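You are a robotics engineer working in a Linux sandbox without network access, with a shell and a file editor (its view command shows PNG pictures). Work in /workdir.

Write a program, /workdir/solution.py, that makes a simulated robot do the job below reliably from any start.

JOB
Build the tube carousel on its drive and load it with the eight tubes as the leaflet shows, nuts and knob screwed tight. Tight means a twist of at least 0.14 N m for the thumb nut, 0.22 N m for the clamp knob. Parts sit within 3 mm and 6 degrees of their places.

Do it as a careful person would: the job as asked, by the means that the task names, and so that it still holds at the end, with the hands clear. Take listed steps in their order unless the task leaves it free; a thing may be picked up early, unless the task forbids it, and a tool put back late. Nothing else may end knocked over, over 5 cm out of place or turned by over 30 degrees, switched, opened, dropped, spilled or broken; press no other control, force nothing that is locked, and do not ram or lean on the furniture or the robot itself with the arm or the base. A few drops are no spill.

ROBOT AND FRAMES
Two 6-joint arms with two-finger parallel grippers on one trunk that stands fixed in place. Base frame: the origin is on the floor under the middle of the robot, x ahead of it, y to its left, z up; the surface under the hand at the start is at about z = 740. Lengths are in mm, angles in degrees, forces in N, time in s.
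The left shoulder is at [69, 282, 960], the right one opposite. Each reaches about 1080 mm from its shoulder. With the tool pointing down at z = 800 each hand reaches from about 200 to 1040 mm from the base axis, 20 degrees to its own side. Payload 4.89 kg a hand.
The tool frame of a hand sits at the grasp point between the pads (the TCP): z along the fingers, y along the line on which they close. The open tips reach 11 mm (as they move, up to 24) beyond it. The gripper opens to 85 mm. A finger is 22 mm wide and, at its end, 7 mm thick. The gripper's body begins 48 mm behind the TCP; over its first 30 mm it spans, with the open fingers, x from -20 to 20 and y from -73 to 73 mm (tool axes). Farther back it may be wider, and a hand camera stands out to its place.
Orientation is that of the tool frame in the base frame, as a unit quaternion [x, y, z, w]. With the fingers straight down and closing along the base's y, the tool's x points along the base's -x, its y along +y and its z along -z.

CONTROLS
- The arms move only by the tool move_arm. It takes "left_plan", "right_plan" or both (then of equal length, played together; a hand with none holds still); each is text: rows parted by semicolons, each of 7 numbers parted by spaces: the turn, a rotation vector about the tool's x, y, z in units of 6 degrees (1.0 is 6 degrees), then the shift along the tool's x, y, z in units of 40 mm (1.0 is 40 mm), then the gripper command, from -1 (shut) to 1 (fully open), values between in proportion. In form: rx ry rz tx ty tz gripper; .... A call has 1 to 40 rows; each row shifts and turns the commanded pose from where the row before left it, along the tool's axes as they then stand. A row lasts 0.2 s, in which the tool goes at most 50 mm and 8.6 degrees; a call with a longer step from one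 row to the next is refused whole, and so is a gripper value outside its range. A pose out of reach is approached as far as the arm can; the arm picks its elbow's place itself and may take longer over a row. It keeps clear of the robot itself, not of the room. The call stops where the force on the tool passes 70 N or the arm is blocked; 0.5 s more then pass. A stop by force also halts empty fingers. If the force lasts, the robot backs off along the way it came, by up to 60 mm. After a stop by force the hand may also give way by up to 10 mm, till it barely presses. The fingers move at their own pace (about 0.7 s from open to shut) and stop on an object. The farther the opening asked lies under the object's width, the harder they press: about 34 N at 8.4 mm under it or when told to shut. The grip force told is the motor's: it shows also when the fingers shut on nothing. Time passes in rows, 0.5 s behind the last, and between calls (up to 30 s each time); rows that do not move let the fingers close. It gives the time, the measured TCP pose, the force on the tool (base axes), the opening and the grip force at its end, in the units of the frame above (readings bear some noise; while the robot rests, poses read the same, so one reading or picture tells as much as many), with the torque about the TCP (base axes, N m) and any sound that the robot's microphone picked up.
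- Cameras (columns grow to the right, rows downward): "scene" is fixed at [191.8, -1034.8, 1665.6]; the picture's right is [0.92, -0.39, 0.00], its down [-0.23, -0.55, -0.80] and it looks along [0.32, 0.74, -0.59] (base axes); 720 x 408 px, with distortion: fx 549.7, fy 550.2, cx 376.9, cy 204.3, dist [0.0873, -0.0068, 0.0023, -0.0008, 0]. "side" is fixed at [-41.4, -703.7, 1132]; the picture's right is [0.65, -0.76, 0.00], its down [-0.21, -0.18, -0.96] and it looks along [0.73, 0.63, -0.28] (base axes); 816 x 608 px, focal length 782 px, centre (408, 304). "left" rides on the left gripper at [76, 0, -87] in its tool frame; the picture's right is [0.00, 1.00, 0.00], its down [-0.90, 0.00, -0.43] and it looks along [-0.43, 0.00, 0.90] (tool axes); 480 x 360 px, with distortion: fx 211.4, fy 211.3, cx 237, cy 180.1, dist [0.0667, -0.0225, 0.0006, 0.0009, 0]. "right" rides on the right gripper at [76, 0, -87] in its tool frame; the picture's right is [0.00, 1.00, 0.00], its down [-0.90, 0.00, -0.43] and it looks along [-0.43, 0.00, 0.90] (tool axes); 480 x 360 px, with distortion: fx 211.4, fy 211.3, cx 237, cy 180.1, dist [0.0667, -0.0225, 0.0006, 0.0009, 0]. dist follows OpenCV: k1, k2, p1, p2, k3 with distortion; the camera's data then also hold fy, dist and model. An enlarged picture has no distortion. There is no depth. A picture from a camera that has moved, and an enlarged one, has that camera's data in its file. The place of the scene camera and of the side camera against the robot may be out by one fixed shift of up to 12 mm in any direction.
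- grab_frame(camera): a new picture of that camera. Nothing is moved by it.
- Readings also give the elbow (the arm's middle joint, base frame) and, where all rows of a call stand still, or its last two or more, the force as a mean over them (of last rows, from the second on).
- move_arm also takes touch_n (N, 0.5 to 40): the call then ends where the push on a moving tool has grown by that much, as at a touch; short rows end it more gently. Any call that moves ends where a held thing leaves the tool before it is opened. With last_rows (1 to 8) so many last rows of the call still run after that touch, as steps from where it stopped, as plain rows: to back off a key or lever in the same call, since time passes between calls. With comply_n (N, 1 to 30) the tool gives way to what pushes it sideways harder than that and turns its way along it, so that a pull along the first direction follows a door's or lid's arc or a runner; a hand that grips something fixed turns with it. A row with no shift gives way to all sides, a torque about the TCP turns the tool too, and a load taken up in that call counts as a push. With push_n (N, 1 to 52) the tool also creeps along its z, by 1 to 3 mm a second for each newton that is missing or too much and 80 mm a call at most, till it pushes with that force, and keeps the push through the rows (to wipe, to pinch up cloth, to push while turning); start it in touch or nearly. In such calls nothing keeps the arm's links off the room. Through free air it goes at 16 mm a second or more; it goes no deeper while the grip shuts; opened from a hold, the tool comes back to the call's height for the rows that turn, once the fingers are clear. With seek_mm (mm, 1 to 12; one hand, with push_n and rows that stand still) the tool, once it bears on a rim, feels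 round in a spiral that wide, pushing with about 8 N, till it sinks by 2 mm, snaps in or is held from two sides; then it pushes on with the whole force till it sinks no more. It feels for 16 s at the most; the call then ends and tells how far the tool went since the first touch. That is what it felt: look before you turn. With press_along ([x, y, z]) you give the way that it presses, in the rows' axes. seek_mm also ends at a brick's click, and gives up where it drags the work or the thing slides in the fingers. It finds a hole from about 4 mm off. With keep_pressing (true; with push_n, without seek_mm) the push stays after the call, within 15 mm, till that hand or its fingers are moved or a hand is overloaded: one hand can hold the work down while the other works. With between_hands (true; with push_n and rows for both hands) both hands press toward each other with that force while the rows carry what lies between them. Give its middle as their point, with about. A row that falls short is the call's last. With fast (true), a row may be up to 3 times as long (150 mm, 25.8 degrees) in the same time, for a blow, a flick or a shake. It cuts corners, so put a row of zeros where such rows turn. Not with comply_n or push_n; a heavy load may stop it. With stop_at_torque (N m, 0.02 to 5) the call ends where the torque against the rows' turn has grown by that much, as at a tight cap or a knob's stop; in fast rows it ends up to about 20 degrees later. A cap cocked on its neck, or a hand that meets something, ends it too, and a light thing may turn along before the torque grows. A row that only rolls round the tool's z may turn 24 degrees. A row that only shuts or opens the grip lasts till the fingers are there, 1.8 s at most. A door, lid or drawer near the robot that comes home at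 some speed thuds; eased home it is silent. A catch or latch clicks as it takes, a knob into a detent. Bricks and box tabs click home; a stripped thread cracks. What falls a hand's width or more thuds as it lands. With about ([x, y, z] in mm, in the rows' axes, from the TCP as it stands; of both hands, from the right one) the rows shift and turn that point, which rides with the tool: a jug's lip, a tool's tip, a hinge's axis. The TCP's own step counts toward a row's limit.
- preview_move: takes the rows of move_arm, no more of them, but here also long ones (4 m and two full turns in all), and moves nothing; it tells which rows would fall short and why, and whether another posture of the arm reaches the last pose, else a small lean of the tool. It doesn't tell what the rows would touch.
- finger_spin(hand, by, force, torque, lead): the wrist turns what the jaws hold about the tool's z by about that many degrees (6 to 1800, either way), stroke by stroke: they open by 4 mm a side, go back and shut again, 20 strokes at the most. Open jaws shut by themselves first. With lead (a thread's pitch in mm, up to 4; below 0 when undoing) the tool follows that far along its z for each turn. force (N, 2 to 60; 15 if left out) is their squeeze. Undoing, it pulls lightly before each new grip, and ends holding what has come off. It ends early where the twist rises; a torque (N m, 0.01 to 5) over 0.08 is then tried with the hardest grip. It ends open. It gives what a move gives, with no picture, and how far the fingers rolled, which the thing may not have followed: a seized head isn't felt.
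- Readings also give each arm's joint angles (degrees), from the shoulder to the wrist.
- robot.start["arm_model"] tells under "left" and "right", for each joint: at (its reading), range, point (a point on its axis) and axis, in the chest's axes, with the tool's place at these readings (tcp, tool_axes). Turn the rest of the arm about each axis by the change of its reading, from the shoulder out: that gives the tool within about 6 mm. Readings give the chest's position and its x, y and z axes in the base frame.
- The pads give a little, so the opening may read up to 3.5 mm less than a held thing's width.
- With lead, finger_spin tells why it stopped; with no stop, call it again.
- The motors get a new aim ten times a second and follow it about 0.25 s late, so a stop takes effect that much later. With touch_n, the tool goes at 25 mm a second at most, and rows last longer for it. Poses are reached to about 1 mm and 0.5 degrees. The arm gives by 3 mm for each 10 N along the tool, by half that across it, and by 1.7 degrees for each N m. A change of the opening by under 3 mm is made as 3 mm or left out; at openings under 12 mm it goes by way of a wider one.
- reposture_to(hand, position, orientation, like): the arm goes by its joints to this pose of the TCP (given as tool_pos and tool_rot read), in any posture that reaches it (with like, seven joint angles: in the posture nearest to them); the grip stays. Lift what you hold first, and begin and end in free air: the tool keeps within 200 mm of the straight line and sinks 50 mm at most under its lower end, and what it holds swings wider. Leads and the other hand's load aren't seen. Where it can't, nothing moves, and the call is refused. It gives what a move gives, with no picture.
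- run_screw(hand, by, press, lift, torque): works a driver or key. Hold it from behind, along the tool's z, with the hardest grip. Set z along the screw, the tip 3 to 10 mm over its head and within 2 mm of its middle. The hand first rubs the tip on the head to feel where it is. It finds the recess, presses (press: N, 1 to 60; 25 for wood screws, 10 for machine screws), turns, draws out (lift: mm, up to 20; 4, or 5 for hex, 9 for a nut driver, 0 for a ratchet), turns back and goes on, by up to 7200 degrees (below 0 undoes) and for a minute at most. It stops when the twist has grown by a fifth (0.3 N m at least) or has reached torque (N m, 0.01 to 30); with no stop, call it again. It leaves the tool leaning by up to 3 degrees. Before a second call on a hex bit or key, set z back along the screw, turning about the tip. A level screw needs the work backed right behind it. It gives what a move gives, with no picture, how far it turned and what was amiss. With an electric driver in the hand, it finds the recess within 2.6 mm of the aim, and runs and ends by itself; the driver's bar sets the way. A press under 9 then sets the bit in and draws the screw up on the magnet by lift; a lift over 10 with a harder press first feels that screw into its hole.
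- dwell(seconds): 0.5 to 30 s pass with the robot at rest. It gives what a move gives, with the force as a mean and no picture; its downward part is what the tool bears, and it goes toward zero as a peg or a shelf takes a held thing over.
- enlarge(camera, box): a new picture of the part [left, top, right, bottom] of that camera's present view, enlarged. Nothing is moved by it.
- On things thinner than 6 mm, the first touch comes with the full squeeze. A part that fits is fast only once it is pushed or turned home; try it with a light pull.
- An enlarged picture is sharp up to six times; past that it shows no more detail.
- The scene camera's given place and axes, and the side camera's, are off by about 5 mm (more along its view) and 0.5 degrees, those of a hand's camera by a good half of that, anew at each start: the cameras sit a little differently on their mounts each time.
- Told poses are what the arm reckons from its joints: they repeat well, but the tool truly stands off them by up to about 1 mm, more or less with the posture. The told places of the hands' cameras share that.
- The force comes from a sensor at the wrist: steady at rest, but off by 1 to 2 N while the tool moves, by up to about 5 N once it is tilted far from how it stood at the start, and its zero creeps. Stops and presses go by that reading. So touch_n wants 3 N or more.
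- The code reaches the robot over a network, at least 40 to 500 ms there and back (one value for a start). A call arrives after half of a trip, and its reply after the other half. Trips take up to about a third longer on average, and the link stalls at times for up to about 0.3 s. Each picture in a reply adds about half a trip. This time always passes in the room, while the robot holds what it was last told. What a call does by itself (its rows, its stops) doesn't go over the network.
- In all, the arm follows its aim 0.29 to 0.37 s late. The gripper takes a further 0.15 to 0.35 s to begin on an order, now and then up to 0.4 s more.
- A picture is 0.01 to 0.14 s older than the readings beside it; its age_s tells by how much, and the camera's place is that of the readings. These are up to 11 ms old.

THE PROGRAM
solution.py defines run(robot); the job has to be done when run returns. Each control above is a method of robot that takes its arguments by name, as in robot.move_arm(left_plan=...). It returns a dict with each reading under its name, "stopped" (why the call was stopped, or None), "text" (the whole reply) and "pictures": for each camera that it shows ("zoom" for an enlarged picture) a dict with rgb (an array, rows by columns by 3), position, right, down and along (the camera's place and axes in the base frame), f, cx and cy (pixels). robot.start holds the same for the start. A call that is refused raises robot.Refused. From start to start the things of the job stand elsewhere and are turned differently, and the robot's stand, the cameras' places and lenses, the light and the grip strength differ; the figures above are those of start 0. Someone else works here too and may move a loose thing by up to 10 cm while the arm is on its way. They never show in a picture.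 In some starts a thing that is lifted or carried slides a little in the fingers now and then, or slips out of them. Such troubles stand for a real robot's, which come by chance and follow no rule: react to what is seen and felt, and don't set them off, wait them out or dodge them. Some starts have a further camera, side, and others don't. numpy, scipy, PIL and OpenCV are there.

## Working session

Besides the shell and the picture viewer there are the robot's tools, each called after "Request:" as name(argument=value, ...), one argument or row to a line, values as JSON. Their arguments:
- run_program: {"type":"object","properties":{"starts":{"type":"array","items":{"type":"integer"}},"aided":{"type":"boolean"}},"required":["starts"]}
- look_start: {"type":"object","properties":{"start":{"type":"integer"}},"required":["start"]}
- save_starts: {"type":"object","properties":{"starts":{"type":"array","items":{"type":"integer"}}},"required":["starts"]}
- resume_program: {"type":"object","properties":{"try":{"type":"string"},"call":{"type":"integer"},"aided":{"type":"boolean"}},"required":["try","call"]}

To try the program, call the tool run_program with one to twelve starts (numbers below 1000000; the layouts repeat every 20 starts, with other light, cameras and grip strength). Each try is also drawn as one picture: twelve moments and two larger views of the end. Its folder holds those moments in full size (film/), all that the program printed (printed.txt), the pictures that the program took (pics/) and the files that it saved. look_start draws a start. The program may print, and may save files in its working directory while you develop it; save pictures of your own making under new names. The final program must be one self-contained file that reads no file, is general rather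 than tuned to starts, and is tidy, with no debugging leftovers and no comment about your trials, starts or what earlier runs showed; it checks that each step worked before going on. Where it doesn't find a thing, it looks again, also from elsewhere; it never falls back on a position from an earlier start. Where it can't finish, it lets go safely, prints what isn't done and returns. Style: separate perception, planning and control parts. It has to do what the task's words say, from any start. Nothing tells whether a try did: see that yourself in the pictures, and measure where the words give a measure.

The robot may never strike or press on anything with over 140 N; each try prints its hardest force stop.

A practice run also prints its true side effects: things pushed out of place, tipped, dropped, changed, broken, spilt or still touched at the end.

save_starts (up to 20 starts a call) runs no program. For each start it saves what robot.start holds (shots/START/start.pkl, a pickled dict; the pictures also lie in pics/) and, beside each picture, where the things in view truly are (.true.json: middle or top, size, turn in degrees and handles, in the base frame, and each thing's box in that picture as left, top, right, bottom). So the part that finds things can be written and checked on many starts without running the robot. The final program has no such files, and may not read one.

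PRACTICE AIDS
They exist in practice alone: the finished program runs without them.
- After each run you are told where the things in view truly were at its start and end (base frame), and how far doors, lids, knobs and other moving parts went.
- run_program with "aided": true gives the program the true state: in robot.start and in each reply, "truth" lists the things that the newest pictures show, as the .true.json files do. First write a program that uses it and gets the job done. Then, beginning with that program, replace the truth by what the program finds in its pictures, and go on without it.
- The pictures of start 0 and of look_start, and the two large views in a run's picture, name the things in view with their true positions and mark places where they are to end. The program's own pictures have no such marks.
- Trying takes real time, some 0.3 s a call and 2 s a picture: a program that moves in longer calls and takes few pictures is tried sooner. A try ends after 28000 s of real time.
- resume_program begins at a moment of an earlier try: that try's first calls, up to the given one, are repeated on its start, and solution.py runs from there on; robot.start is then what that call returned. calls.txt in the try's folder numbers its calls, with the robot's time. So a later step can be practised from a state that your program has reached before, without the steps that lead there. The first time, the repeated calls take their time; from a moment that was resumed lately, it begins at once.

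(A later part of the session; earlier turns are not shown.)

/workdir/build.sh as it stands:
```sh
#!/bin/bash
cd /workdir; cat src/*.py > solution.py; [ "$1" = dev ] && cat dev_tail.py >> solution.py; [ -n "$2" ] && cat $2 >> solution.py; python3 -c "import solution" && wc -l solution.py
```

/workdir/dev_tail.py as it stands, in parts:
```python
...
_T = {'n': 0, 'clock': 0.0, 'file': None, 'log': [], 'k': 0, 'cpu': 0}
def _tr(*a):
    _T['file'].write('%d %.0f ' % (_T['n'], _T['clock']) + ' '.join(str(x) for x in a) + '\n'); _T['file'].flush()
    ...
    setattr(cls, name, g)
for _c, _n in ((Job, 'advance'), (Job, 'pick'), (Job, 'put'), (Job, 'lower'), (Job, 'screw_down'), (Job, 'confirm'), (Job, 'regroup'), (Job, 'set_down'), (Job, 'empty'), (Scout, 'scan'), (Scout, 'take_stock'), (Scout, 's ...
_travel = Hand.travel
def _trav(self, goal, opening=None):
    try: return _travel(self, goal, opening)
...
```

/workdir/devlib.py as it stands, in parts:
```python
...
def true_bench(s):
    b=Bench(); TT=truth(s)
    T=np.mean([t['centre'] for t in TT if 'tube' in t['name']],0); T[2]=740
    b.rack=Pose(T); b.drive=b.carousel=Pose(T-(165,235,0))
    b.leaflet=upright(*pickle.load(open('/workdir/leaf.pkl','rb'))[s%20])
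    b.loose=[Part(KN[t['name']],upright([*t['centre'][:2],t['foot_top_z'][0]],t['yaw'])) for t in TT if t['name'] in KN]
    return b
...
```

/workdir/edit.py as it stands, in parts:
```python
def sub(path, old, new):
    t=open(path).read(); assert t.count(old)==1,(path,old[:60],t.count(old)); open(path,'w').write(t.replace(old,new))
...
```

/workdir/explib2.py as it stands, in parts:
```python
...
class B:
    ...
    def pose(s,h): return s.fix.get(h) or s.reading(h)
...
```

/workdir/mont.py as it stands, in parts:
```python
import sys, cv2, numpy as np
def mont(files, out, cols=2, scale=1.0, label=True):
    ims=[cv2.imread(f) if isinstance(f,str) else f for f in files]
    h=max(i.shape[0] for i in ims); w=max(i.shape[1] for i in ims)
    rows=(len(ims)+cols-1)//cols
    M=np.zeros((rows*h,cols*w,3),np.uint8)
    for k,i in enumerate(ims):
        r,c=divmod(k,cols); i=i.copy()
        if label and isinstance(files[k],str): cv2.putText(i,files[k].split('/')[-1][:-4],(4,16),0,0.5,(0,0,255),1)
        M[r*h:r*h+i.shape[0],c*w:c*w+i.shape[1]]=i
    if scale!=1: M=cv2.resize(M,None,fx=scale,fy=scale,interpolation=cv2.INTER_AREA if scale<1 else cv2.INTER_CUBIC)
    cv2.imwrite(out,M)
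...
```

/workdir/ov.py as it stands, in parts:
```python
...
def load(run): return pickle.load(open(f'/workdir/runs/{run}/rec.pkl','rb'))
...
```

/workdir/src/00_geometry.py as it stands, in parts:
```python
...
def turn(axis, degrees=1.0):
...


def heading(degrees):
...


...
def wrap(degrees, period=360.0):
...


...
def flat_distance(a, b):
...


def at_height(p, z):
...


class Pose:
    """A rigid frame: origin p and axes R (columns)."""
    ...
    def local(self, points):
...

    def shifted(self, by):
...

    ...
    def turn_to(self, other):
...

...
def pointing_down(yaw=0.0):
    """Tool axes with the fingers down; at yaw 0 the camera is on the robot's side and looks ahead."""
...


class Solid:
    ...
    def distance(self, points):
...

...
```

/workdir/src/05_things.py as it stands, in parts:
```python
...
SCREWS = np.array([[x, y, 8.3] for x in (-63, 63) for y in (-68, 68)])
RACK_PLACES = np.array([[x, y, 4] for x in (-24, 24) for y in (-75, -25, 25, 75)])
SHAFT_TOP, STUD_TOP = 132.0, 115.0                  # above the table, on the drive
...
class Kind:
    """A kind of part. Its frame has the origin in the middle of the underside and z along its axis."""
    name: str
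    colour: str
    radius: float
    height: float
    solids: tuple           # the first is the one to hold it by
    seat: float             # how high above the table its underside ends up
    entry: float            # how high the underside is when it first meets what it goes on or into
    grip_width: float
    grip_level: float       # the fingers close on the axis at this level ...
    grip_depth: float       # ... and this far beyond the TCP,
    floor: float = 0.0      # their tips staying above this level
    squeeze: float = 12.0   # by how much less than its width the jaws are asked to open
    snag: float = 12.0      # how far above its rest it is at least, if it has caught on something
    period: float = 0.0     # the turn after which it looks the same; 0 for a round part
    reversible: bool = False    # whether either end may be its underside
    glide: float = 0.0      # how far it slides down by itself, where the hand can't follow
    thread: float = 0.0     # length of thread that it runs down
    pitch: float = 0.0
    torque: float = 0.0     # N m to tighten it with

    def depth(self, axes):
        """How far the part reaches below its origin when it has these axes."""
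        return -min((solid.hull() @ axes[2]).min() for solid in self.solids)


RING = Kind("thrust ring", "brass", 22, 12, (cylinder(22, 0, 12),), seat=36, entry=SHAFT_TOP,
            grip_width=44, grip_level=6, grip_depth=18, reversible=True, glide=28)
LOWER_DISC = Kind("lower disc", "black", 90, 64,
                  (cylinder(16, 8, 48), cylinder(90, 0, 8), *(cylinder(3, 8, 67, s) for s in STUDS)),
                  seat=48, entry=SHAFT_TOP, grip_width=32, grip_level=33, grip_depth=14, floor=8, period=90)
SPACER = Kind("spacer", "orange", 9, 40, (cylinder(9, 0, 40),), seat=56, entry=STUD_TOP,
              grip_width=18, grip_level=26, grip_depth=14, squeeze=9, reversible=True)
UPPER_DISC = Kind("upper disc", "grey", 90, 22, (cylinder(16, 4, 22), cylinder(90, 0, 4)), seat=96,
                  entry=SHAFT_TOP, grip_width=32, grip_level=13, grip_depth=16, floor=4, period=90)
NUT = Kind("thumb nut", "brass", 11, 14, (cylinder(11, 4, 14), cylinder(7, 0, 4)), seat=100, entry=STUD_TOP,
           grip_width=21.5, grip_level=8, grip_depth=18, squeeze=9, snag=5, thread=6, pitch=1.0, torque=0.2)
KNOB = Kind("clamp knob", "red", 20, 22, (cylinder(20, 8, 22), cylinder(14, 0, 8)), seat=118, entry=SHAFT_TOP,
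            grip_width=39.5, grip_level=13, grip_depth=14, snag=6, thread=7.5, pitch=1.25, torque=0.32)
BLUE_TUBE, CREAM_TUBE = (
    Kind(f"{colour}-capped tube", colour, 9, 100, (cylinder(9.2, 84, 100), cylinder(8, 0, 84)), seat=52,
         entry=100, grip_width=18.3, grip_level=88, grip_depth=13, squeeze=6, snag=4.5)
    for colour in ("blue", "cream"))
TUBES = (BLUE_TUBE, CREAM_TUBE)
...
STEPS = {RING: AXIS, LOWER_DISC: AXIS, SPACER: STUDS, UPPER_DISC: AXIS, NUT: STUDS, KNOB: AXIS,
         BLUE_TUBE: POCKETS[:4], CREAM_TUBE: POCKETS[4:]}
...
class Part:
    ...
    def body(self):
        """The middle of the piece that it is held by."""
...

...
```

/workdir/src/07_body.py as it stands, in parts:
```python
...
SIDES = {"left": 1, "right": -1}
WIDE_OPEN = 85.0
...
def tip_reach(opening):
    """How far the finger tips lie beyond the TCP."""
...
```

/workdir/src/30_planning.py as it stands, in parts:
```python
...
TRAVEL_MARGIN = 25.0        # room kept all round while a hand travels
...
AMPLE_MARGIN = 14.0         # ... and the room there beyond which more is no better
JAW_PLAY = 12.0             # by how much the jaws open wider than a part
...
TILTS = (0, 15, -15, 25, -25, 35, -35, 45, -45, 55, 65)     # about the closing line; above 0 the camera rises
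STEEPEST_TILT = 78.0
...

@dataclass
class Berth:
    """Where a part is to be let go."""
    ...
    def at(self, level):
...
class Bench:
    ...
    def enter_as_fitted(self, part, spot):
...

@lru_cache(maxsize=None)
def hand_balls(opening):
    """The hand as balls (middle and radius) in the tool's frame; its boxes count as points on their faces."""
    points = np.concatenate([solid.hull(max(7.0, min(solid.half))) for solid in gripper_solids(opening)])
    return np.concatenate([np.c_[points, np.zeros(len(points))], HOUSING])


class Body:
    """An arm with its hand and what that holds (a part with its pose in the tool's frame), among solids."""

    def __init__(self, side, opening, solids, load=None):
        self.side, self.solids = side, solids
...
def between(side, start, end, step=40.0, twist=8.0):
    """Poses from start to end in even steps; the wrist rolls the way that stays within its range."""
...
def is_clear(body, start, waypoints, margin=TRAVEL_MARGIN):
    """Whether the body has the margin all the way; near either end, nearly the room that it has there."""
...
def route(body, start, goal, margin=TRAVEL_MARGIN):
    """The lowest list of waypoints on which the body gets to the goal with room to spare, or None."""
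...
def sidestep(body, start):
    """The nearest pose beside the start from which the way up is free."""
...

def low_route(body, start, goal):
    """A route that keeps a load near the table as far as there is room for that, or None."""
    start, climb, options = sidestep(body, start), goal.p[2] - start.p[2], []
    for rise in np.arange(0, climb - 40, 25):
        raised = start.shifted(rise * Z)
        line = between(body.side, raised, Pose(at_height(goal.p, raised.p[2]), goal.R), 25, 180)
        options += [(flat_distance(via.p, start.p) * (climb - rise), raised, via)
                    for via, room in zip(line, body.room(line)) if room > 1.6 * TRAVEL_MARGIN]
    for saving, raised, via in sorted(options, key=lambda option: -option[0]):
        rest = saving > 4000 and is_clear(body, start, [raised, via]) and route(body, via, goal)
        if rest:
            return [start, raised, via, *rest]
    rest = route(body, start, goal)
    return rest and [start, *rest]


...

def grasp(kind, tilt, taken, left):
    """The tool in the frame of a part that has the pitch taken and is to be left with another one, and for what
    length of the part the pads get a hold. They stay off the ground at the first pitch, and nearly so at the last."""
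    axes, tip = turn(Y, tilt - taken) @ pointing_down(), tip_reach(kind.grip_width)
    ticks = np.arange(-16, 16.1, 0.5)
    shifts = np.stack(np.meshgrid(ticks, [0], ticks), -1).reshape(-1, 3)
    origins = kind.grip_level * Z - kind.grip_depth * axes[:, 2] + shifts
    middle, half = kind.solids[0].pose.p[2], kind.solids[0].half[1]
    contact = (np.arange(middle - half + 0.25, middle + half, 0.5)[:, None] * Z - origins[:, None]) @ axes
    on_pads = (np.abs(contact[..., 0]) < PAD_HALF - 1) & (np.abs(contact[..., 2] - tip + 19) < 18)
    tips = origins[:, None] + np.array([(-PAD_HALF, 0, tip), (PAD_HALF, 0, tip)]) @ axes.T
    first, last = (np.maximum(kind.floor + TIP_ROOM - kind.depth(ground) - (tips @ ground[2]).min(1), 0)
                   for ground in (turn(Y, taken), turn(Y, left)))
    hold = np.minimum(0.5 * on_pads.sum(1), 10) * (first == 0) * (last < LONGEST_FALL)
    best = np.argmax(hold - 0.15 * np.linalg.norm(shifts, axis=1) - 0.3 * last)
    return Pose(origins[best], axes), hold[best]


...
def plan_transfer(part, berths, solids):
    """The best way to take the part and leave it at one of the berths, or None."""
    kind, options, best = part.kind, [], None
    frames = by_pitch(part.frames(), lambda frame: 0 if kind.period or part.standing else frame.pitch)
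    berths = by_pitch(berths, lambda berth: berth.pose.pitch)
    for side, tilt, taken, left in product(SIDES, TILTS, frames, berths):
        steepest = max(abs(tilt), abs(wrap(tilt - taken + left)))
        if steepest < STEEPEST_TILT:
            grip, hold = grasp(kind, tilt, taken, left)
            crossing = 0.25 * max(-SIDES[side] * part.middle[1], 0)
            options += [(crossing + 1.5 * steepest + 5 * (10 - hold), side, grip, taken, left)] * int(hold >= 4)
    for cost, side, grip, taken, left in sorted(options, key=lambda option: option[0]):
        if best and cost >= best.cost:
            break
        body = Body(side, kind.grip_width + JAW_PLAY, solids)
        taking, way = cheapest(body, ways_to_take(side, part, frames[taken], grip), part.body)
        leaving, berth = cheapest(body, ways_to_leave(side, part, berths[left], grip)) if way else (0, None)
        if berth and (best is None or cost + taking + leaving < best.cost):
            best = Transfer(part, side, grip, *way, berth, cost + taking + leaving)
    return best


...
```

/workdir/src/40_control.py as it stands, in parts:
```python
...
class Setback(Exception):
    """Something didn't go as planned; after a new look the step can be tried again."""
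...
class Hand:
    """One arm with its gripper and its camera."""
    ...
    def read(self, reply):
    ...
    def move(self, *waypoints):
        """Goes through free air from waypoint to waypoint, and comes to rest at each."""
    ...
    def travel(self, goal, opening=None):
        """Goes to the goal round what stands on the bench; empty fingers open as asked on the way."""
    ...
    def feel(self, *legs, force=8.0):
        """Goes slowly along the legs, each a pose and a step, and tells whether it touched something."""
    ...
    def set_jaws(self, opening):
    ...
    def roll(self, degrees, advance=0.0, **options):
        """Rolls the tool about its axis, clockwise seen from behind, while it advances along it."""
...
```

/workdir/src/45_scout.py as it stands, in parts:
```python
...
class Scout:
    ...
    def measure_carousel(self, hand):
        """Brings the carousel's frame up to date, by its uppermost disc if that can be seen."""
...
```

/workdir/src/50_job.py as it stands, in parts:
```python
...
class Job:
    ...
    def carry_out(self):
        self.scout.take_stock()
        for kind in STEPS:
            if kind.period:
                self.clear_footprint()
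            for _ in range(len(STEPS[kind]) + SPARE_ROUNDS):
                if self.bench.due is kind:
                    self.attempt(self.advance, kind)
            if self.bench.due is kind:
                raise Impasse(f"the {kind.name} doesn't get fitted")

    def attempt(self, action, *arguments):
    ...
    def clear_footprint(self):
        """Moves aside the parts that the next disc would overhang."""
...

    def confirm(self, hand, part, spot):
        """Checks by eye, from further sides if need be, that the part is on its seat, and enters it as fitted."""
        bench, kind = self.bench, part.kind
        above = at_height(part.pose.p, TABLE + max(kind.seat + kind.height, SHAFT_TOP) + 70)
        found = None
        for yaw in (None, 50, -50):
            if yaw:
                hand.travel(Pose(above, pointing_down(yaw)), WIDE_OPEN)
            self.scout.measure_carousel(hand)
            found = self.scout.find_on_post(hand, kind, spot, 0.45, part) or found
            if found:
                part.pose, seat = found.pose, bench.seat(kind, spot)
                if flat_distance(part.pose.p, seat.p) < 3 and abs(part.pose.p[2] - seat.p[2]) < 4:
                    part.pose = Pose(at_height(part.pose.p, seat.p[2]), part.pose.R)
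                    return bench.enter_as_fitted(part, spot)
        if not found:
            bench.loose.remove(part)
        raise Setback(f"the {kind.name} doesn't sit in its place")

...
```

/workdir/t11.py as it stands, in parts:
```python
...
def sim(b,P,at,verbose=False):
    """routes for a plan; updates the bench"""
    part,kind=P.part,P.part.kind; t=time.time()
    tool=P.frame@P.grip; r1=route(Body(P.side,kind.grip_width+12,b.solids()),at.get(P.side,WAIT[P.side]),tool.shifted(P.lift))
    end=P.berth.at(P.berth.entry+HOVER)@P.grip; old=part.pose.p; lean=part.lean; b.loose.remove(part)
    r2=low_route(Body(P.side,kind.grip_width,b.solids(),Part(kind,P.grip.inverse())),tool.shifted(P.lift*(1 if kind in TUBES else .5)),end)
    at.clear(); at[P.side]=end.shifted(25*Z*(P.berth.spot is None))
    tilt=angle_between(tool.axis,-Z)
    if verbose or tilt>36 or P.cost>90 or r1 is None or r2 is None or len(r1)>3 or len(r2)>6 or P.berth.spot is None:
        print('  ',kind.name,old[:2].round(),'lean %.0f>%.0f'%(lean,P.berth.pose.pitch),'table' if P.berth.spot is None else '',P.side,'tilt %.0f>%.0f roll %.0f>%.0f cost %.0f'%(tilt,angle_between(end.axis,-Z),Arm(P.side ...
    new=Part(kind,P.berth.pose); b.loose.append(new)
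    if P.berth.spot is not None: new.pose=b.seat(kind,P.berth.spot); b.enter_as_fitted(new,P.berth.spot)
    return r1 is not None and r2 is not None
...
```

```bash
cd /workdir && ls runs | tr '\n' ' '; echo; for r in runs/014_start* runs/017_start*; do echo $r; grep -n -B3 "left the tool" $r/trace.txt | cut -c1-210; done; for s in 1 2 3; do echo $s; grep -E "locate upper disc|^[0-9]+ [0-9]+ ADVANCE" runs/017_start$s/trace.txt | awk '/ADVANCE/{printf "\n%s %s:", $4,$5} /locate/{for(i=1;i<=NF;i++) if($i=="yaw") printf " %s", $(i+1)}' | sed -n '8,16p'; done
```

```text
002_start0 003_start0 004_start1 004_start8 005_start0 006_start0 007_start0 008_start0 009_start0 010_start0 011_start0 012_start0 012_start1 012_start2 012_start3 012_start4 012_start5 012_start6 012_start7 012_start8 012_start9 013_start10 013_start11 013_start12 013_start13 013_start14 013_start15 013_start16 013_start17 013_start18 013_start19 014_start0 014_start1 014_start7 014_start8 015_start1 015_start2 015_start3 015_start7 016_start1 016_start2 016_start3 016_start7 017_start0 017_start1 017_start2 017_start3 
runs/014_start0
375-329 680   locate thumb nut [ 503.37 -218.11  740.  ] moved [0.11 0.41] yaw 0.00 q0.83 v1.00 col 1.00
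376-330 683     move r 10 {'touch_n': 25} [504.0, -218.7, 811.7] q6 -6.8 tilt 0 F [-1.2, 0.1, -0.3] w 22.0 28.6 
377-330 683 PUT  thumb nut [628.87 -45.2  846.  ]
378:331 685     move r 16  [531.4, -180.2, 877.7] q6 -2.9 tilt 0 F [-0.4, -0.2, 0.2] w 12.8 0.0 ['heard: thud', 'stopped in row 6 (right hand): the held thing left the tool; the commanded pose is now the measur
runs/014_start1
runs/014_start7
478-415 913     move l 12 {'touch_n': 8.0} [699.7, 74.4, 865.6] q6 2.9 tilt 0 F [0.6, -0.2, -0.1] w 33.3 0.1 
479-416 914     move l 1  [699.8, 74.6, 865.7] q6 2.3 tilt 0 F [0.7, 0.3, 0.2] w 21.8 26.4 
480-417 914   locate thumb nut [699.04  75.28 840.  ] moved [-0.12 -0.11] yaw -0.19 q0.78 v0.92 col 1.00
481:418 916     move l 10 {'touch_n': 25} [699.9, 74.2, 896.0] q6 2.4 tilt 0 F [0.6, 0.3, -0.2] w 12.2 0.1 ['stopped in row 7 (left hand): the held thing left the tool; the commanded pose is now the measured on
runs/014_start8
57-77 84     move r 12 {'touch_n': 8.0} [457.7, -116.6, 764.4] q6 7.0 tilt 0 F [0.5, -0.5, 0.2] w 55.9 0.0 
58-78 85     move r 1  [457.6, -116.6, 764.4] q6 7.0 tilt 0 F [0.6, 0.0, 0.0] w 43.3 25.9 
59-79 85   locate thrust ring [ 457.65 -116.78  740.  ] moved [-0.17  0.71] yaw 0.00 q0.81 v0.96 col 1.00
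60:80 86     move r 10 {'touch_n': 25} [457.4, -116.9, 786.9] q6 7.0 tilt 0 F [-0.2, -0.2, -0.4] w 32.6 0.0 ['stopped in row 6 (right hand): the held thing left the tool; the commanded pose is now the measured 
--
193-173 274     move r 12 {'touch_n': 8.0} [698.9, -194.7, 770.0] q6 0.4 tilt 0 F [0.5, -0.1, 0.3] w 44.0 0.0 
194-174 275     move r 1  [698.9, -194.7, 770.0] q6 0.4 tilt 0 F [0.2, 0.8, 0.9] w 31.8 25.3 
195-175 275   locate upper disc [ 699.3  -194.36  740.  ] moved [-0.29  0.16] yaw 7.36 q0.68 v0.67 col 0.58
196:176 277     move r 10 {'touch_n': 25} [698.6, -194.7, 807.6] q6 0.4 tilt 0 F [0.2, 0.0, -0.8] w 20.0 0.2 ['stopped in row 9 (right hand): the held thing left the tool; the commanded pose is now the measured
--
229-200 320   locate thumb nut [539.41 -36.05 740.  ] moved [0.72 0.8 ] yaw 0.00 q0.80 v0.90 col 1.00
230-201 322     move r 10 {'touch_n': 25} [533.5, -39.6, 814.3] q6 -4.6 tilt 15 F [0.1, 0.4, -1.1] w 20.4 26.0 
231-201 322 PUT  thumb nut [699.5   25.34 846.  ]
232:202 325     move r 17  [541.0, -36.6, 934.8] q6 -4.6 tilt 15 F [-0.3, -0.1, -0.3] w 11.8 0.1 ['heard: thud', 'stopped in row 7 (right hand): the held thing left the tool; the commanded pose is now the measu
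runs/017_start0
554-442 1011   locate blue-capped tube [852.57 301.42 744.  ] moved [-0.48  0.72] yaw 45.00 q0.74 v0.54 col 1.00
555-443 1014     move l 10 {'touch_n': 25} [852.7, 300.5, 890.1] q6 44.0 tilt 0 F [0.1, 0.6, -0.7] w 18.4 20.3 
556-443 1014 PUT  [694.06  58.15 792.  ]
557:444 1018     move l 20  [700.6, 69.3, 978.9] q6 5.1 tilt 0 F [0.8, 0.9, -0.8] w 12.8 0.0 ['heard: thud', 'stopped in row 15 (left hand): the held thing left the tool; the commanded pose is now the measured 
runs/017_start1
runs/017_start2
runs/017_start3
1
upper disc: -1.03 -1.28
thumb nut: 0.05 0.43
thumb nut: -0.20 -1.22
thumb nut: -1.20 -1.50
thumb nut: -1.76 -1.59
clamp knob: -1.02 -1.05
blue-capped tube: -1.10 -0.87
blue-capped tube: -0.77 -0.80
blue-capped tube: -0.90 -0.88
2
upper disc: 2.79 3.15
thumb nut: 1.58 -1.00
thumb nut: -1.01 -1.63
thumb nut: -1.85 0.01
thumb nut: -0.18 -2.82
clamp knob: -2.92 -2.77
blue-capped tube: -3.05 -2.88
blue-capped tube: -2.72 -2.69
blue-capped tube: -2.92 -2.89
3
upper disc: 13.47 13.39
thumb nut: 0.19 -3.04
thumb nut: -3.10 -2.54
thumb nut: -2.10 -1.10
thumb nut: -1.03 -3.43
clamp knob: -3.28 -3.21
blue-capped tube: -3.21 -3.11
blue-capped tube: -3.09 -2.72
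blue-capped tube: -3.10 -3.08
```

```bash
cd /workdir && cat > t20.py <<'E'
exec(open('devlib.py').read())
for s in range(20):
    b=true_bench(s); T=[p for p in b.loose if p.kind in TUBES]
    rows={}
    for p in T:
        q=b.rack.local(p.pose.p); rows.setdefault(q[0]>0,[]).append((q[1],p.kind.name[0]))
    print(s,b.drive.p[:2].round(),[''.join(c for _,c in sorted(rows[k])) for k in (False,True)], 'leaflet',b.drive.local(b.leaflet.p)[:2].round(),round(b.leaflet.yaw))
E
python3 t20.py; cat edit.py ov.py; sed -n 1,40p x_drop.py
```

```text
0 [664. -10.] ['cbbc', 'bccb'] leaflet [ 143. -147.] 0
1 [664.  40.] ['cbbc', 'bccb'] leaflet [ 156. -107.] 3
2 [664.  40.] ['cbbc', 'bccb'] leaflet [ 162. -112.] 0
3 [614. -10.] ['cbbc', 'bccb'] leaflet [ 165. -117.] 1
4 [614. -10.] ['cbbc', 'bccb'] leaflet [ 169. -129.] 1
5 [614. -10.] ['cbbc', 'bccb'] leaflet [ 150. -161.] 3
6 [614. -10.] ['cbbc', 'bccb'] leaflet [ 174. -114.] 1
7 [664.  40.] ['cbbc', 'bccb'] leaflet [ 170. -132.] 1
8 [664. -10.] ['cbbc', 'bccb'] leaflet [ 166. -165.] 2
9 [614. -10.] ['cbbc', 'bccb'] leaflet [ 156. -153.] -5
10 [614. -10.] ['cbbc', 'bccb'] leaflet [ 133. -160.] 0
11 [664. -10.] ['cbbc', 'bccb'] leaflet [ 153. -146.] -3
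12 [614. -10.] ['cbbc', 'bccb'] leaflet [ 168. -134.] -3
13 [614. -10.] ['cbbc', 'bccb'] leaflet [ 173. -131.] 1
14 [614. -10.] ['cbbc', 'bccb'] leaflet [ 176. -157.] 0
15 [614. -10.] ['cbbc', 'bccb'] leaflet [ 177. -130.] 0
16 [664.  40.] ['cbbc', 'bccb'] leaflet [ 174. -119.] 0
17 [614.  40.] ['cbbc', 'bccb'] leaflet [ 175. -110.] 0
18 [614. -10.] ['cbbc', 'bccb'] leaflet [ 173. -122.] -1
19 [614. -10.] ['cbbc', 'bccb'] leaflet [ 160. -113.] 0
def sub(path, old, new):
    t=open(path).read(); assert t.count(old)==1,(path,old[:60],t.count(old)); open(path,'w').write(t.replace(old,new))
def between(path, a, b, new):
    t=open(path).read(); assert t.count(a)==1,(path,a,t.count(a)); i=t.index(a); j=t.index(b,i+1) if b else len(t); open(path,'w').write(t[:i]+new+t[j:])
import sys,pickle,cv2,numpy as np
# ov.py run_start out cols scale call[:tag-substring] ...   (call = overlay; 'p123' = raw picture of call 123)
def load(run): return pickle.load(open(f'/workdir/runs/{run}/rec.pkl','rb'))
def calls(log): return [None]+[e for e in log if e[0]!='overlay']
if __name__=='__main__':
    run,out,cols,scale=sys.argv[1],sys.argv[2],int(sys.argv[3]),float(sys.argv[4]); ims=[]; cache={}
    for a in sys.argv[5:]:
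        if '_start' in a: run=a; continue
        if run not in cache: cache[run]=load(run)[1]
        log=cache[run]
        if a[0]=='p':
            e=calls(log)[int(a[1:])]
            for c,p in e[2]['pictures'].items():
                im=cv2.imdecode(p['jpg'],1)[:,:,::-1].copy(); cv2.putText(im,a,(4,14),0,.5,(0,255,255),1); ims.append(im)
        else:
            n,_,tag=a.partition(':')
            ims+=[cv2.imdecode(e[2],1) for e in log if e[0]=='overlay' and e[1][0]==int(n) and tag in e[1][1]]
    ims=[cv2.resize(im,(int(480*scale),int(360*scale)),interpolation=cv2.INTER_AREA) for im in ims]
    while len(ims)%cols: ims.append(np.zeros_like(ims[0]))
    cv2.imwrite('/workdir/view/'+out+'.png',np.vstack([np.hstack(ims[i:i+cols]) for i in range(0,len(ims),cols)]))


def _carry_out(self):
    rng = np.random.default_rng(int(abs(self.hands['left'].pose.p.sum()) * 10))
    self.scout.take_stock()
    bench = self.bench
    _T['log'].append(('overlay', (0, 'cal'), {s: (h.mount.p, h.mount.R, h.white, h.drive.p, h.drive.R) for s, h in self.hands.items()} | {'rack': bench.rack.p, 'leaflet': (bench.leaflet.p, bench.leaflet.R)}))
    order = [p for k in (NUT, KNOB, SPACER, RING) for p in bench.stock(k)] + bench.stock(BLUE_TUBE)[:2] + bench.stock(CREAM_TUBE)[:3]
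    for i, part in enumerate(order):
        try:
            kind = part.kind
            plan = plan_transfer(part, [self.table_berth(part)], bench.solids(without=part))
            if plan is None: continue
            hand = self.pick(plan)
            height = rng.choice([30, 50, 135, 135]); lean = 75 if (kind is NUT and i == 0) or (kind is KNOB and rng.random() < 0.6) else 0
            goal = Pose(at_height(plan.berth.pose.p, TABLE + height), part.pose.R) @ hand.load.pose.inverse()
            if lean:
                height = 0; y0 = -140 * SIDES[hand.side]
                goal = Pose((470, 200 * SIDES[hand.side], 900), pointing_down(y0)); hand.travel(goal)
                hand.follow([Pose(goal.p, pointing_down(y0) @ turn(Y, a)) for a in np.linspace(0, lean, 15)])
                hand.feel((Pose(at_height(goal.p, 772), hand.pose.R), 5))
            else:
                hand.travel(goal)
            way = heading(rng.uniform(0, 360)) * (0 if lean else rng.choice([0, 15, 30])); hand.load = None
            hand.asked = kind.grip_width + 12
            _tr('DROP', kind.name, height, lean, way)
            hand.follow([hand.pose.shifted(way * k) for k in (1, 2, 3)])
            if lean: hand.move(hand.pose.shifted(130 * Z)); hand.follow([Pose(hand.pose.p, pointing_down(y0) @ turn(Y, a)) for a in np.linspace(lean, 0, 15)])
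            hand.travel(Pose(at_height(goal.p, 1000), pointing_down()), WIDE_OPEN)
            hand.look(); n0 = _T['n']
            truth = hand.robot.grab_frame(camera=hand.side)['truth']
            word = kind.name.split('-')[0].split()[-1]
            new = [t for t in truth if word in t['name'] and all(flat_distance(t['centre'], p.middle) > 8 for p in bench.loose)]
            if not new: _tr('LOST'); continue
            t = min(new, key=lambda t: flat_distance(t['centre'], goal.p)); c = np.array(t['centre'])
            r = max(kind.radius, kind.height / 2) + 14
            pts = c + r * np.array([X, -X, Y, -Y, Z, -Z]); ns = []
            hand.look(pts); ns.append(_T['n'])
            bench.loose.append(Part(kind, Pose(c - kind.height / 2 * Z)))
            for off, yaw in ((rng.uniform(-50, 50, 3) + (0, 0, 150), rng.uniform(-60, 60)), ((0, 0, 75), rng.uniform(-90, 90))):
```

```bash
cd /workdir && cp -r src src_v2 && cat > e1.py <<'E'
from edit import *
sub('src/05_things.py', "for x in (-24, 24) for y in (-75, -25, 25, 75)])", "for x in (24, -24) for y in (75, 25, -25, -75)])")
sub('src/05_things.py', "    floor: float = 0.0      # their tips staying above this level\n",
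 "    floor: float = 0.0      # their tips staying above this level\n    spare_levels: tuple = ()    # where else to hold it when it is hard to get at\n")
sub('src/05_things.py', "grip_level=88, grip_depth=13, squeeze=6, snag=4.5)", "grip_level=88, grip_depth=13, spare_levels=(62, 36, 10), squeeze=6, snag=4.5)")
between('src/30_planning.py', "def grasp(kind, tilt, taken, left):", "    contact = (np", '''@lru_cache(maxsize=None)
def grasp(kind, level, tilt, taken, left):
    """The tool in the frame of a part that has the pitch taken and is to be left with another one, and for what
    length of the part the pads get a hold. They stay off the ground at the first pitch, and nearly so at the last."""
    axes, tip = turn(Y, tilt - taken) @ pointing_down(), tip_reach(kind.grip_width)
    ticks = np.arange(-16, 16.1, 0.5)
    shifts = np.stack(np.meshgrid(ticks, [0], ticks), -1).reshape(-1, 3)
    origins = level * Z - kind.grip_depth * axes[:, 2] + shifts
    piece = min(kind.solids, key=lambda solid: solid.distance(level * Z))
    middle, half = piece.pose.p[2], piece.half[1]
''')
sub('src/30_planning.py', '''    for side, tilt, taken, left in product(SIDES, TILTS, frames, berths):
        steepest = max(abs(tilt), abs(wrap(tilt - taken + left)))
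        if steepest < STEEPEST_TILT:
            grip, hold = grasp(kind, tilt, taken, left)
            crossing = 0.25 * max(-SIDES[side] * part.middle[1], 0)
            options += [(crossing + 1.5 * steepest + 5 * (10 - hold), side, grip, taken, left)] * int(hold >= 4)
''', '''    for side, level, tilt, taken, left in product(SIDES, (kind.grip_level, *kind.spare_levels), TILTS, frames, berths):
        steepest = max(abs(tilt), abs(wrap(tilt - taken + left)))
        if steepest < STEEPEST_TILT and (level == kind.grip_level or abs(left) == 90):
            grip, hold = grasp(kind, level, tilt, taken, left)
            crossing = 0.25 * max(-SIDES[side] * part.middle[1], 0)
            options += [(crossing + 1.5 * steepest + 5 * (10 - hold), side, grip, taken, left)] * int(hold >= 4)
''')
between('src/30_planning.py', "def low_route(body, start, goal):", "@dataclass\nclass Transfer", '''def way_to_front(body, start):
    """Where a load gets to by going level toward the open front of the bench, if it is behind and can."""
    fronts = (start.shifted(125 * heading(angle)) for angle in (180, 225, 135))
    return next((front for front in fronts if body.room([front])[0] > AMPLE_MARGIN - 1
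                 and is_clear(body, start, [front], TRAVEL_MARGIN / 2)), None)


def low_route(body, start, goal):
    """A route that keeps a load over the open table, and near it, as far as there is room for that. Or None."""
    start = start.p[0] > goal.p[0] + 50 and way_to_front(body, start) or sidestep(body, start)
    climb, options = goal.p[2] - start.p[2], []
    for rise in np.arange(0, climb - 40, 25):
        raised = start.shifted(rise * Z)
        line = between(body.side, raised, Pose(at_height(goal.p, raised.p[2]), goal.R), 25, 180)
        options += [(flat_distance(via.p, start.p) * (climb - rise), raised, via)
                    for via, room in zip(line, body.room(line)) if room > 1.6 * TRAVEL_MARGIN]
    for saving, raised, via in sorted(options, key=lambda option: -option[0]):
        rest = saving > 4000 and is_clear(body, start, [raised, via]) and route(body, via, goal)
        if rest:
            return [start, raised, via, *rest]
    rest = route(body, start, goal)
    return rest and [start, *rest]


''')
E
PYTHONPATH=. python3 e1.py && sed -i "s/\[r and \[int(w.p\[2\]) for w in r\] for r in (r1,r2)\]/[r and [tuple(w.p.round().astype(int).tolist()) for w in r] for r in (r2,)]/" t11.py && python3 t11.py 0
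```

```text
start 0
   thrust ring [506. -94.] lean 0>-0  right tilt 0>0 roll 7>6 cost 54 [ 0.  0. 45.] [[(506, -94, 786), (506, -94, 836), (585, -52, 836), (585, -52, 926), (664, -10, 926), (664, -10, 916)]] 0.4s
   lower disc [642. 231.] lean 0>-0  left tilt 0>0 roll 1>25 cost 38 [ 0.  0. 45.] [[(642, 231, 810), (642, 231, 860), (651, 135, 860), (651, 135, 950), (664, -10, 950), (664, -10, 939)]] 0.7s
   spacer [931. 347.] lean 0>-0  left tilt 0>0 roll -5>36 cost 30 [ 0.  0. 45.] [[(931, 347, 802), (931, 347, 922), (699, 25, 922), (699, 25, 915)]] 1.2s
   spacer [712. 436.] lean 0>-0  left tilt 15>15 roll 28>-7 cost 53 [ 0.  0. 45.] [[(584, 434, 802), (584, 434, 802), (613, 147, 802), (613, 147, 892), (626, 27, 915), (626, 27, 915)]] 0.6s
   spacer [946. 157.] lean 0>-0  left tilt 15>15 roll 109>-3 cost 53 [ 0.  0. 45.] [[(945, 161, 802), (935, 200, 952), (702, -47, 952), (702, -47, 915)]] 1.6s
   spacer [764. 434.] lean 0>-0  left tilt 15>15 roll 29>47 cost 60 [ 0.  0. 45.] [[(636, 432, 802), (636, 432, 802), (631, 193, 802), (631, 193, 922), (625, -46, 922), (625, -46, 915)]] 1.2s
   upper disc [ 693. -253.] lean 0>-0  right tilt 0>0 roll -3>-24 cost 30 [ 0.  0. 45.] [[(693, -253, 792), (693, -253, 942), (664, -10, 942), (664, -10, 922)]] 0.7s
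   thumb nut [440. -33.] lean 0>-0  right tilt 0>0 roll -2>-7 cost 29 [ 0.  0. 45.] [[(440, -33, 788), (440, -33, 814), (511, -38, 814), (511, -38, 904), (629, -45, 904), (629, -45, 901)]] 0.7s
   blue-capped tube [853. 300.] lean 0>-0  left tilt 0>0 roll 44>4 cost 17 [ 0.  0. 45.] [[(765, 388, 890), (765, 388, 890), (708, 129, 890), (708, 129, 980), (692, 58, 980), (692, 58, 961)]] 0.8s
   blue-capped tube [805. 250.] lean 0>-0  left tilt 0>0 roll -42>6 cost 15 [ 0.  0. 45.] [[(680, 250, 890), (680, 250, 915), (706, 134, 915), (706, 134, 1035), (732, 18, 1035), (732, 18, 961)]] 1.0s
   blue-capped tube [853. 150.] lean 0>-0  left tilt 0>0 roll -35>6 cost 14 [ 0.  0. 45.] [[(765, 62, 890), (765, 62, 1040), (636, 58, 1040), (636, 58, 961)]] 1.3s
   blue-capped tube [805. 200.] lean 0>-0  left tilt 0>0 roll -38>-5 cost 16 [ 0.  0. 45.] [[(680, 200, 890), (680, 200, 1040), (596, 18, 1040), (596, 18, 961)]] 1.0s
   cream-capped tube [805. 150.] lean 0>-0  left tilt 0>0 roll -5>-5 cost 11 [ 0.  0. 45.] [[(680, 150, 890), (680, 150, 1040), (732, -38, 1040), (732, -38, 961)]] 1.5s
   cream-capped tube [853. 200.] lean 0>-0  left tilt 0>0 roll -39>-1 cost 18 [ 0.  0. 45.] [[(728, 200, 890), (728, 200, 1040), (692, -78, 1040), (692, -78, 961)]] 1.6s
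   cream-capped tube [853. 250.] lean 0>-0  left tilt 0>0 roll 3>-0 cost 20 [ 0.  0. 45.] [[(728, 250, 890), (728, 250, 890), (687, 161, 890), (687, 161, 1040), (596, -38, 1040), (596, -38, 961)]] 1.7s
   cream-capped tube [805. 300.] lean 0>-0  left tilt 0>0 roll -1>1 cost 21 [ 0.  0. 45.] [[(680, 300, 890), (680, 300, 890), (663, 158, 890), (663, 158, 1040), (636, -78, 1040), (636, -78, 961)]] 1.4s
  total 31 s
```

```bash
cd /workdir && cat > e2.py <<'E'
from edit import *
sub('src/30_planning.py', "(180, 225, 135))", "(180, 135, 225))")
sub('src/50_job.py', '''                self.clear_footprint()
''', '''                self.clear_footprint()
            if kind is KNOB:
                self.attempt(self.straighten_carousel, self.scout.active)
''')
sub('src/50_job.py', '''    def confirm(self, hand, part, spot):
''', '''    def straighten_carousel(self, hand):
        """Turns the carousel, which the nuts drag round within its play, back into line with the drive."""
        kind = UPPER_DISC
        for _ in range(3):
            if abs(wrap(self.bench.carousel.yaw - hand.drive.yaw)) < 1:
                return
            hub = Pose((kind.seat + kind.grip_level + kind.grip_depth) * Z, pointing_down())
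            hand.travel((self.bench.carousel @ hub).shifted(45 * Z), kind.grip_width + JAW_PLAY)
            self.scout.measure_carousel(hand)
            hand.feel((self.bench.carousel @ hub, 4))
            hand.grip(kind, 5)
            hand.roll(wrap(self.bench.carousel.yaw - hand.drive.yaw), stop_at_torque=0.5)
            hand.set_jaws(kind.grip_width + JAW_PLAY)
            hand.move(hand.pose.shifted(45 * Z))
            self.scout.measure_carousel(hand)

    def confirm(self, hand, part, spot):
''')
sub('dev_tail.py', "(Job, 'empty'), ", "(Job, 'empty'), (Job, 'straighten_carousel'), ")
sub('dev_tail.py', "_travel = Hand.travel\n", '''import io as _io
class _P(_pk.Pickler):
    def persistent_id(s, o): return ('kind', o.name) if isinstance(o, Kind) else ('robot',) if isinstance(o, _Rec) else None
    def reducer_override(s, o): return (_byname, (o.__name__,)) if isinstance(o, type) and o in (Pose, Part, Bench, Hand, Scout, Job) else NotImplemented
_byname = str
def _plain(o):
    if isinstance(o, Kind): return {'$k': o.name}
    if isinstance(o, Pose): return {'$p': (o.p.tolist(), o.R.tolist())}
    if isinstance(o, Part): return {'$part': (o.kind.name, o.pose.p.tolist(), o.pose.R.tolist())}
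    if isinstance(o, np.ndarray): return {'$a': o.tolist()}
    if isinstance(o, list): return [_plain(x) for x in o]
    return float(o) if isinstance(o, np.floating) else o
def _unplain(o):
    K = {k.name: k for k in STEPS}
    if isinstance(o, list): return [_unplain(x) for x in o]
    if isinstance(o, dict):
        (t, v), = o.items()
        return K[v] if t == '$k' else Pose(*v) if t == '$p' else Part(K[v[0]], Pose(*v[1:])) if t == '$part' else np.array(v)
    return o
def _state(job):
    b = job.bench
    return {'bench': {k: _plain(getattr(b, k)) for k in ('drive', 'rack', 'leaflet', 'carousel', 'loose', 'fitted')}, 'open': {k.name: _plain(v) for k, v in b.open_spots.items()}, 'active': job.scout.active.side,
            'hands': {s: {k: _plain(getattr(h, k)) for k in ('mount', 'white', 'bias', 'drive', 'load', 'gripped', 'asked', 'pose', 'opening')} for s, h in job.hands.items()}}
def _restore(job, S):
    for k, v in S['bench'].items(): setattr(job.bench, k, _unplain(v))
    job.bench.open_spots = {k: _unplain(S['open'][k.name]) for k in STEPS}
    for s, d in S['hands'].items():
        for k, v in d.items(): setattr(job.hands[s], k, _unplain(v))
    job.scout.active = job.hands[S['active']]
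def _snap(name):
    f = getattr(Job, name)
    def g(self, *a):
        _T['log'].append(('overlay', (_T['n'], 'state ' + name), _state(self))); return f(self, *a)
    setattr(Job, name, g)
_snap('advance'); _snap('regroup')
_travel = Hand.travel
''')
t=open('dev_tail.py').read(); i=t.index('import io as _io'); j=t.index('def _plain'); open('dev_tail.py','w').write(t[:i]+t[j:])
E
PYTHONPATH=. python3 e2.py
cat > x_fall.py <<'E'


# ---------------- deliberate drops (practice only) ----------------
_D = {'rows': None, 'rng': None, 'dropped': set()}
_FIRST = {RING: .4, LOWER_DISC: .3, SPACER: .4, UPPER_DISC: .3, NUT: .5, KNOB: .6, BLUE_TUBE: .7, CREAM_TUBE: .7}
_pick0, _follow0, _advance0, _confirm0 = Job.pick, Hand.follow, Job.advance, Job.confirm
def _pick(self, hand, plan):
    if _D['rng'] is None: _D['rng'] = np.random.default_rng(int(abs(self.bench.drive.p.sum()) * 1000))
    kind = plan.part.kind; key = (kind, len(self.bench.open_spots[kind])); _D['rows'] = None
    if key not in _D['dropped'] and _D['rng'].random() < _FIRST[kind]: _D['rows'] = int(_D['rng'].integers(7, 36))
    _D['dropped'].add(key)
    return _pick0(self, hand, plan)
def _follow(self, tools, **options):
    if self.load and _D['rows'] is not None:
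        if _D['rows'] < len(tools):
            k, _D['rows'] = _D['rows'], None
            n = min(k + 3, len(tools), 40); tools = (tools[:n] + [tools[n - 1]] * 3)[:min(k + 3, 40)]
            rows = [" ".join(f"{x:.5f}" for x in (*a.turn_to(b) / 6, *a.local(b.p) / 40, 2 * (self.asked if i < k else self.gripped + 7) / WIDE_OPEN - 1)) for i, (a, b) in enumerate(zip([self.pose] + tools, tools))]
            self.read(self.robot.move_arm(**{f"{self.side}_plan": ";".join(rows)}, **options))
            name, at, self.load = self.load.kind.name, (tools[min(k, len(tools) - 1)] @ self.load.pose).p, None
            self.asked = self.gripped + 7
            _tr('DROP', name, at.round(), 'row', k); self.robot.dwell(seconds=1.0)
            raise Setback(f"the {name} was dropped")
        _D['rows'] -= len(tools)
    return _follow0(self, tools, **options)
def _advance(self, kind):
    try: return _advance0(self, kind)
    except Impasse as e:
        _tr('IMPASSE', e); print('IMPASSE', e); self.hands['left'].robot.grab_frame(camera='scene')
        if kind.period: raise
        self.bench.open_spots[kind] = []
def _confirm(self, hand, part, spot):
    if part.kind.thread: return self.bench.enter_as_fitted(part, spot)
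    return _confirm0(self, hand, part, spot)
_release0 = Hand.release
def _release(self): _D['rows'] = None; _release0(self)
Job.pick, Hand.follow, Job.advance, Hand.release = _pick, _follow, _advance, _release
if not globals().get('_SCREW'): Job.confirm, Job.screw_down = _confirm, lambda *a: None
E
./build.sh dev x_fall.py
```

```text
2009 solution.py
```

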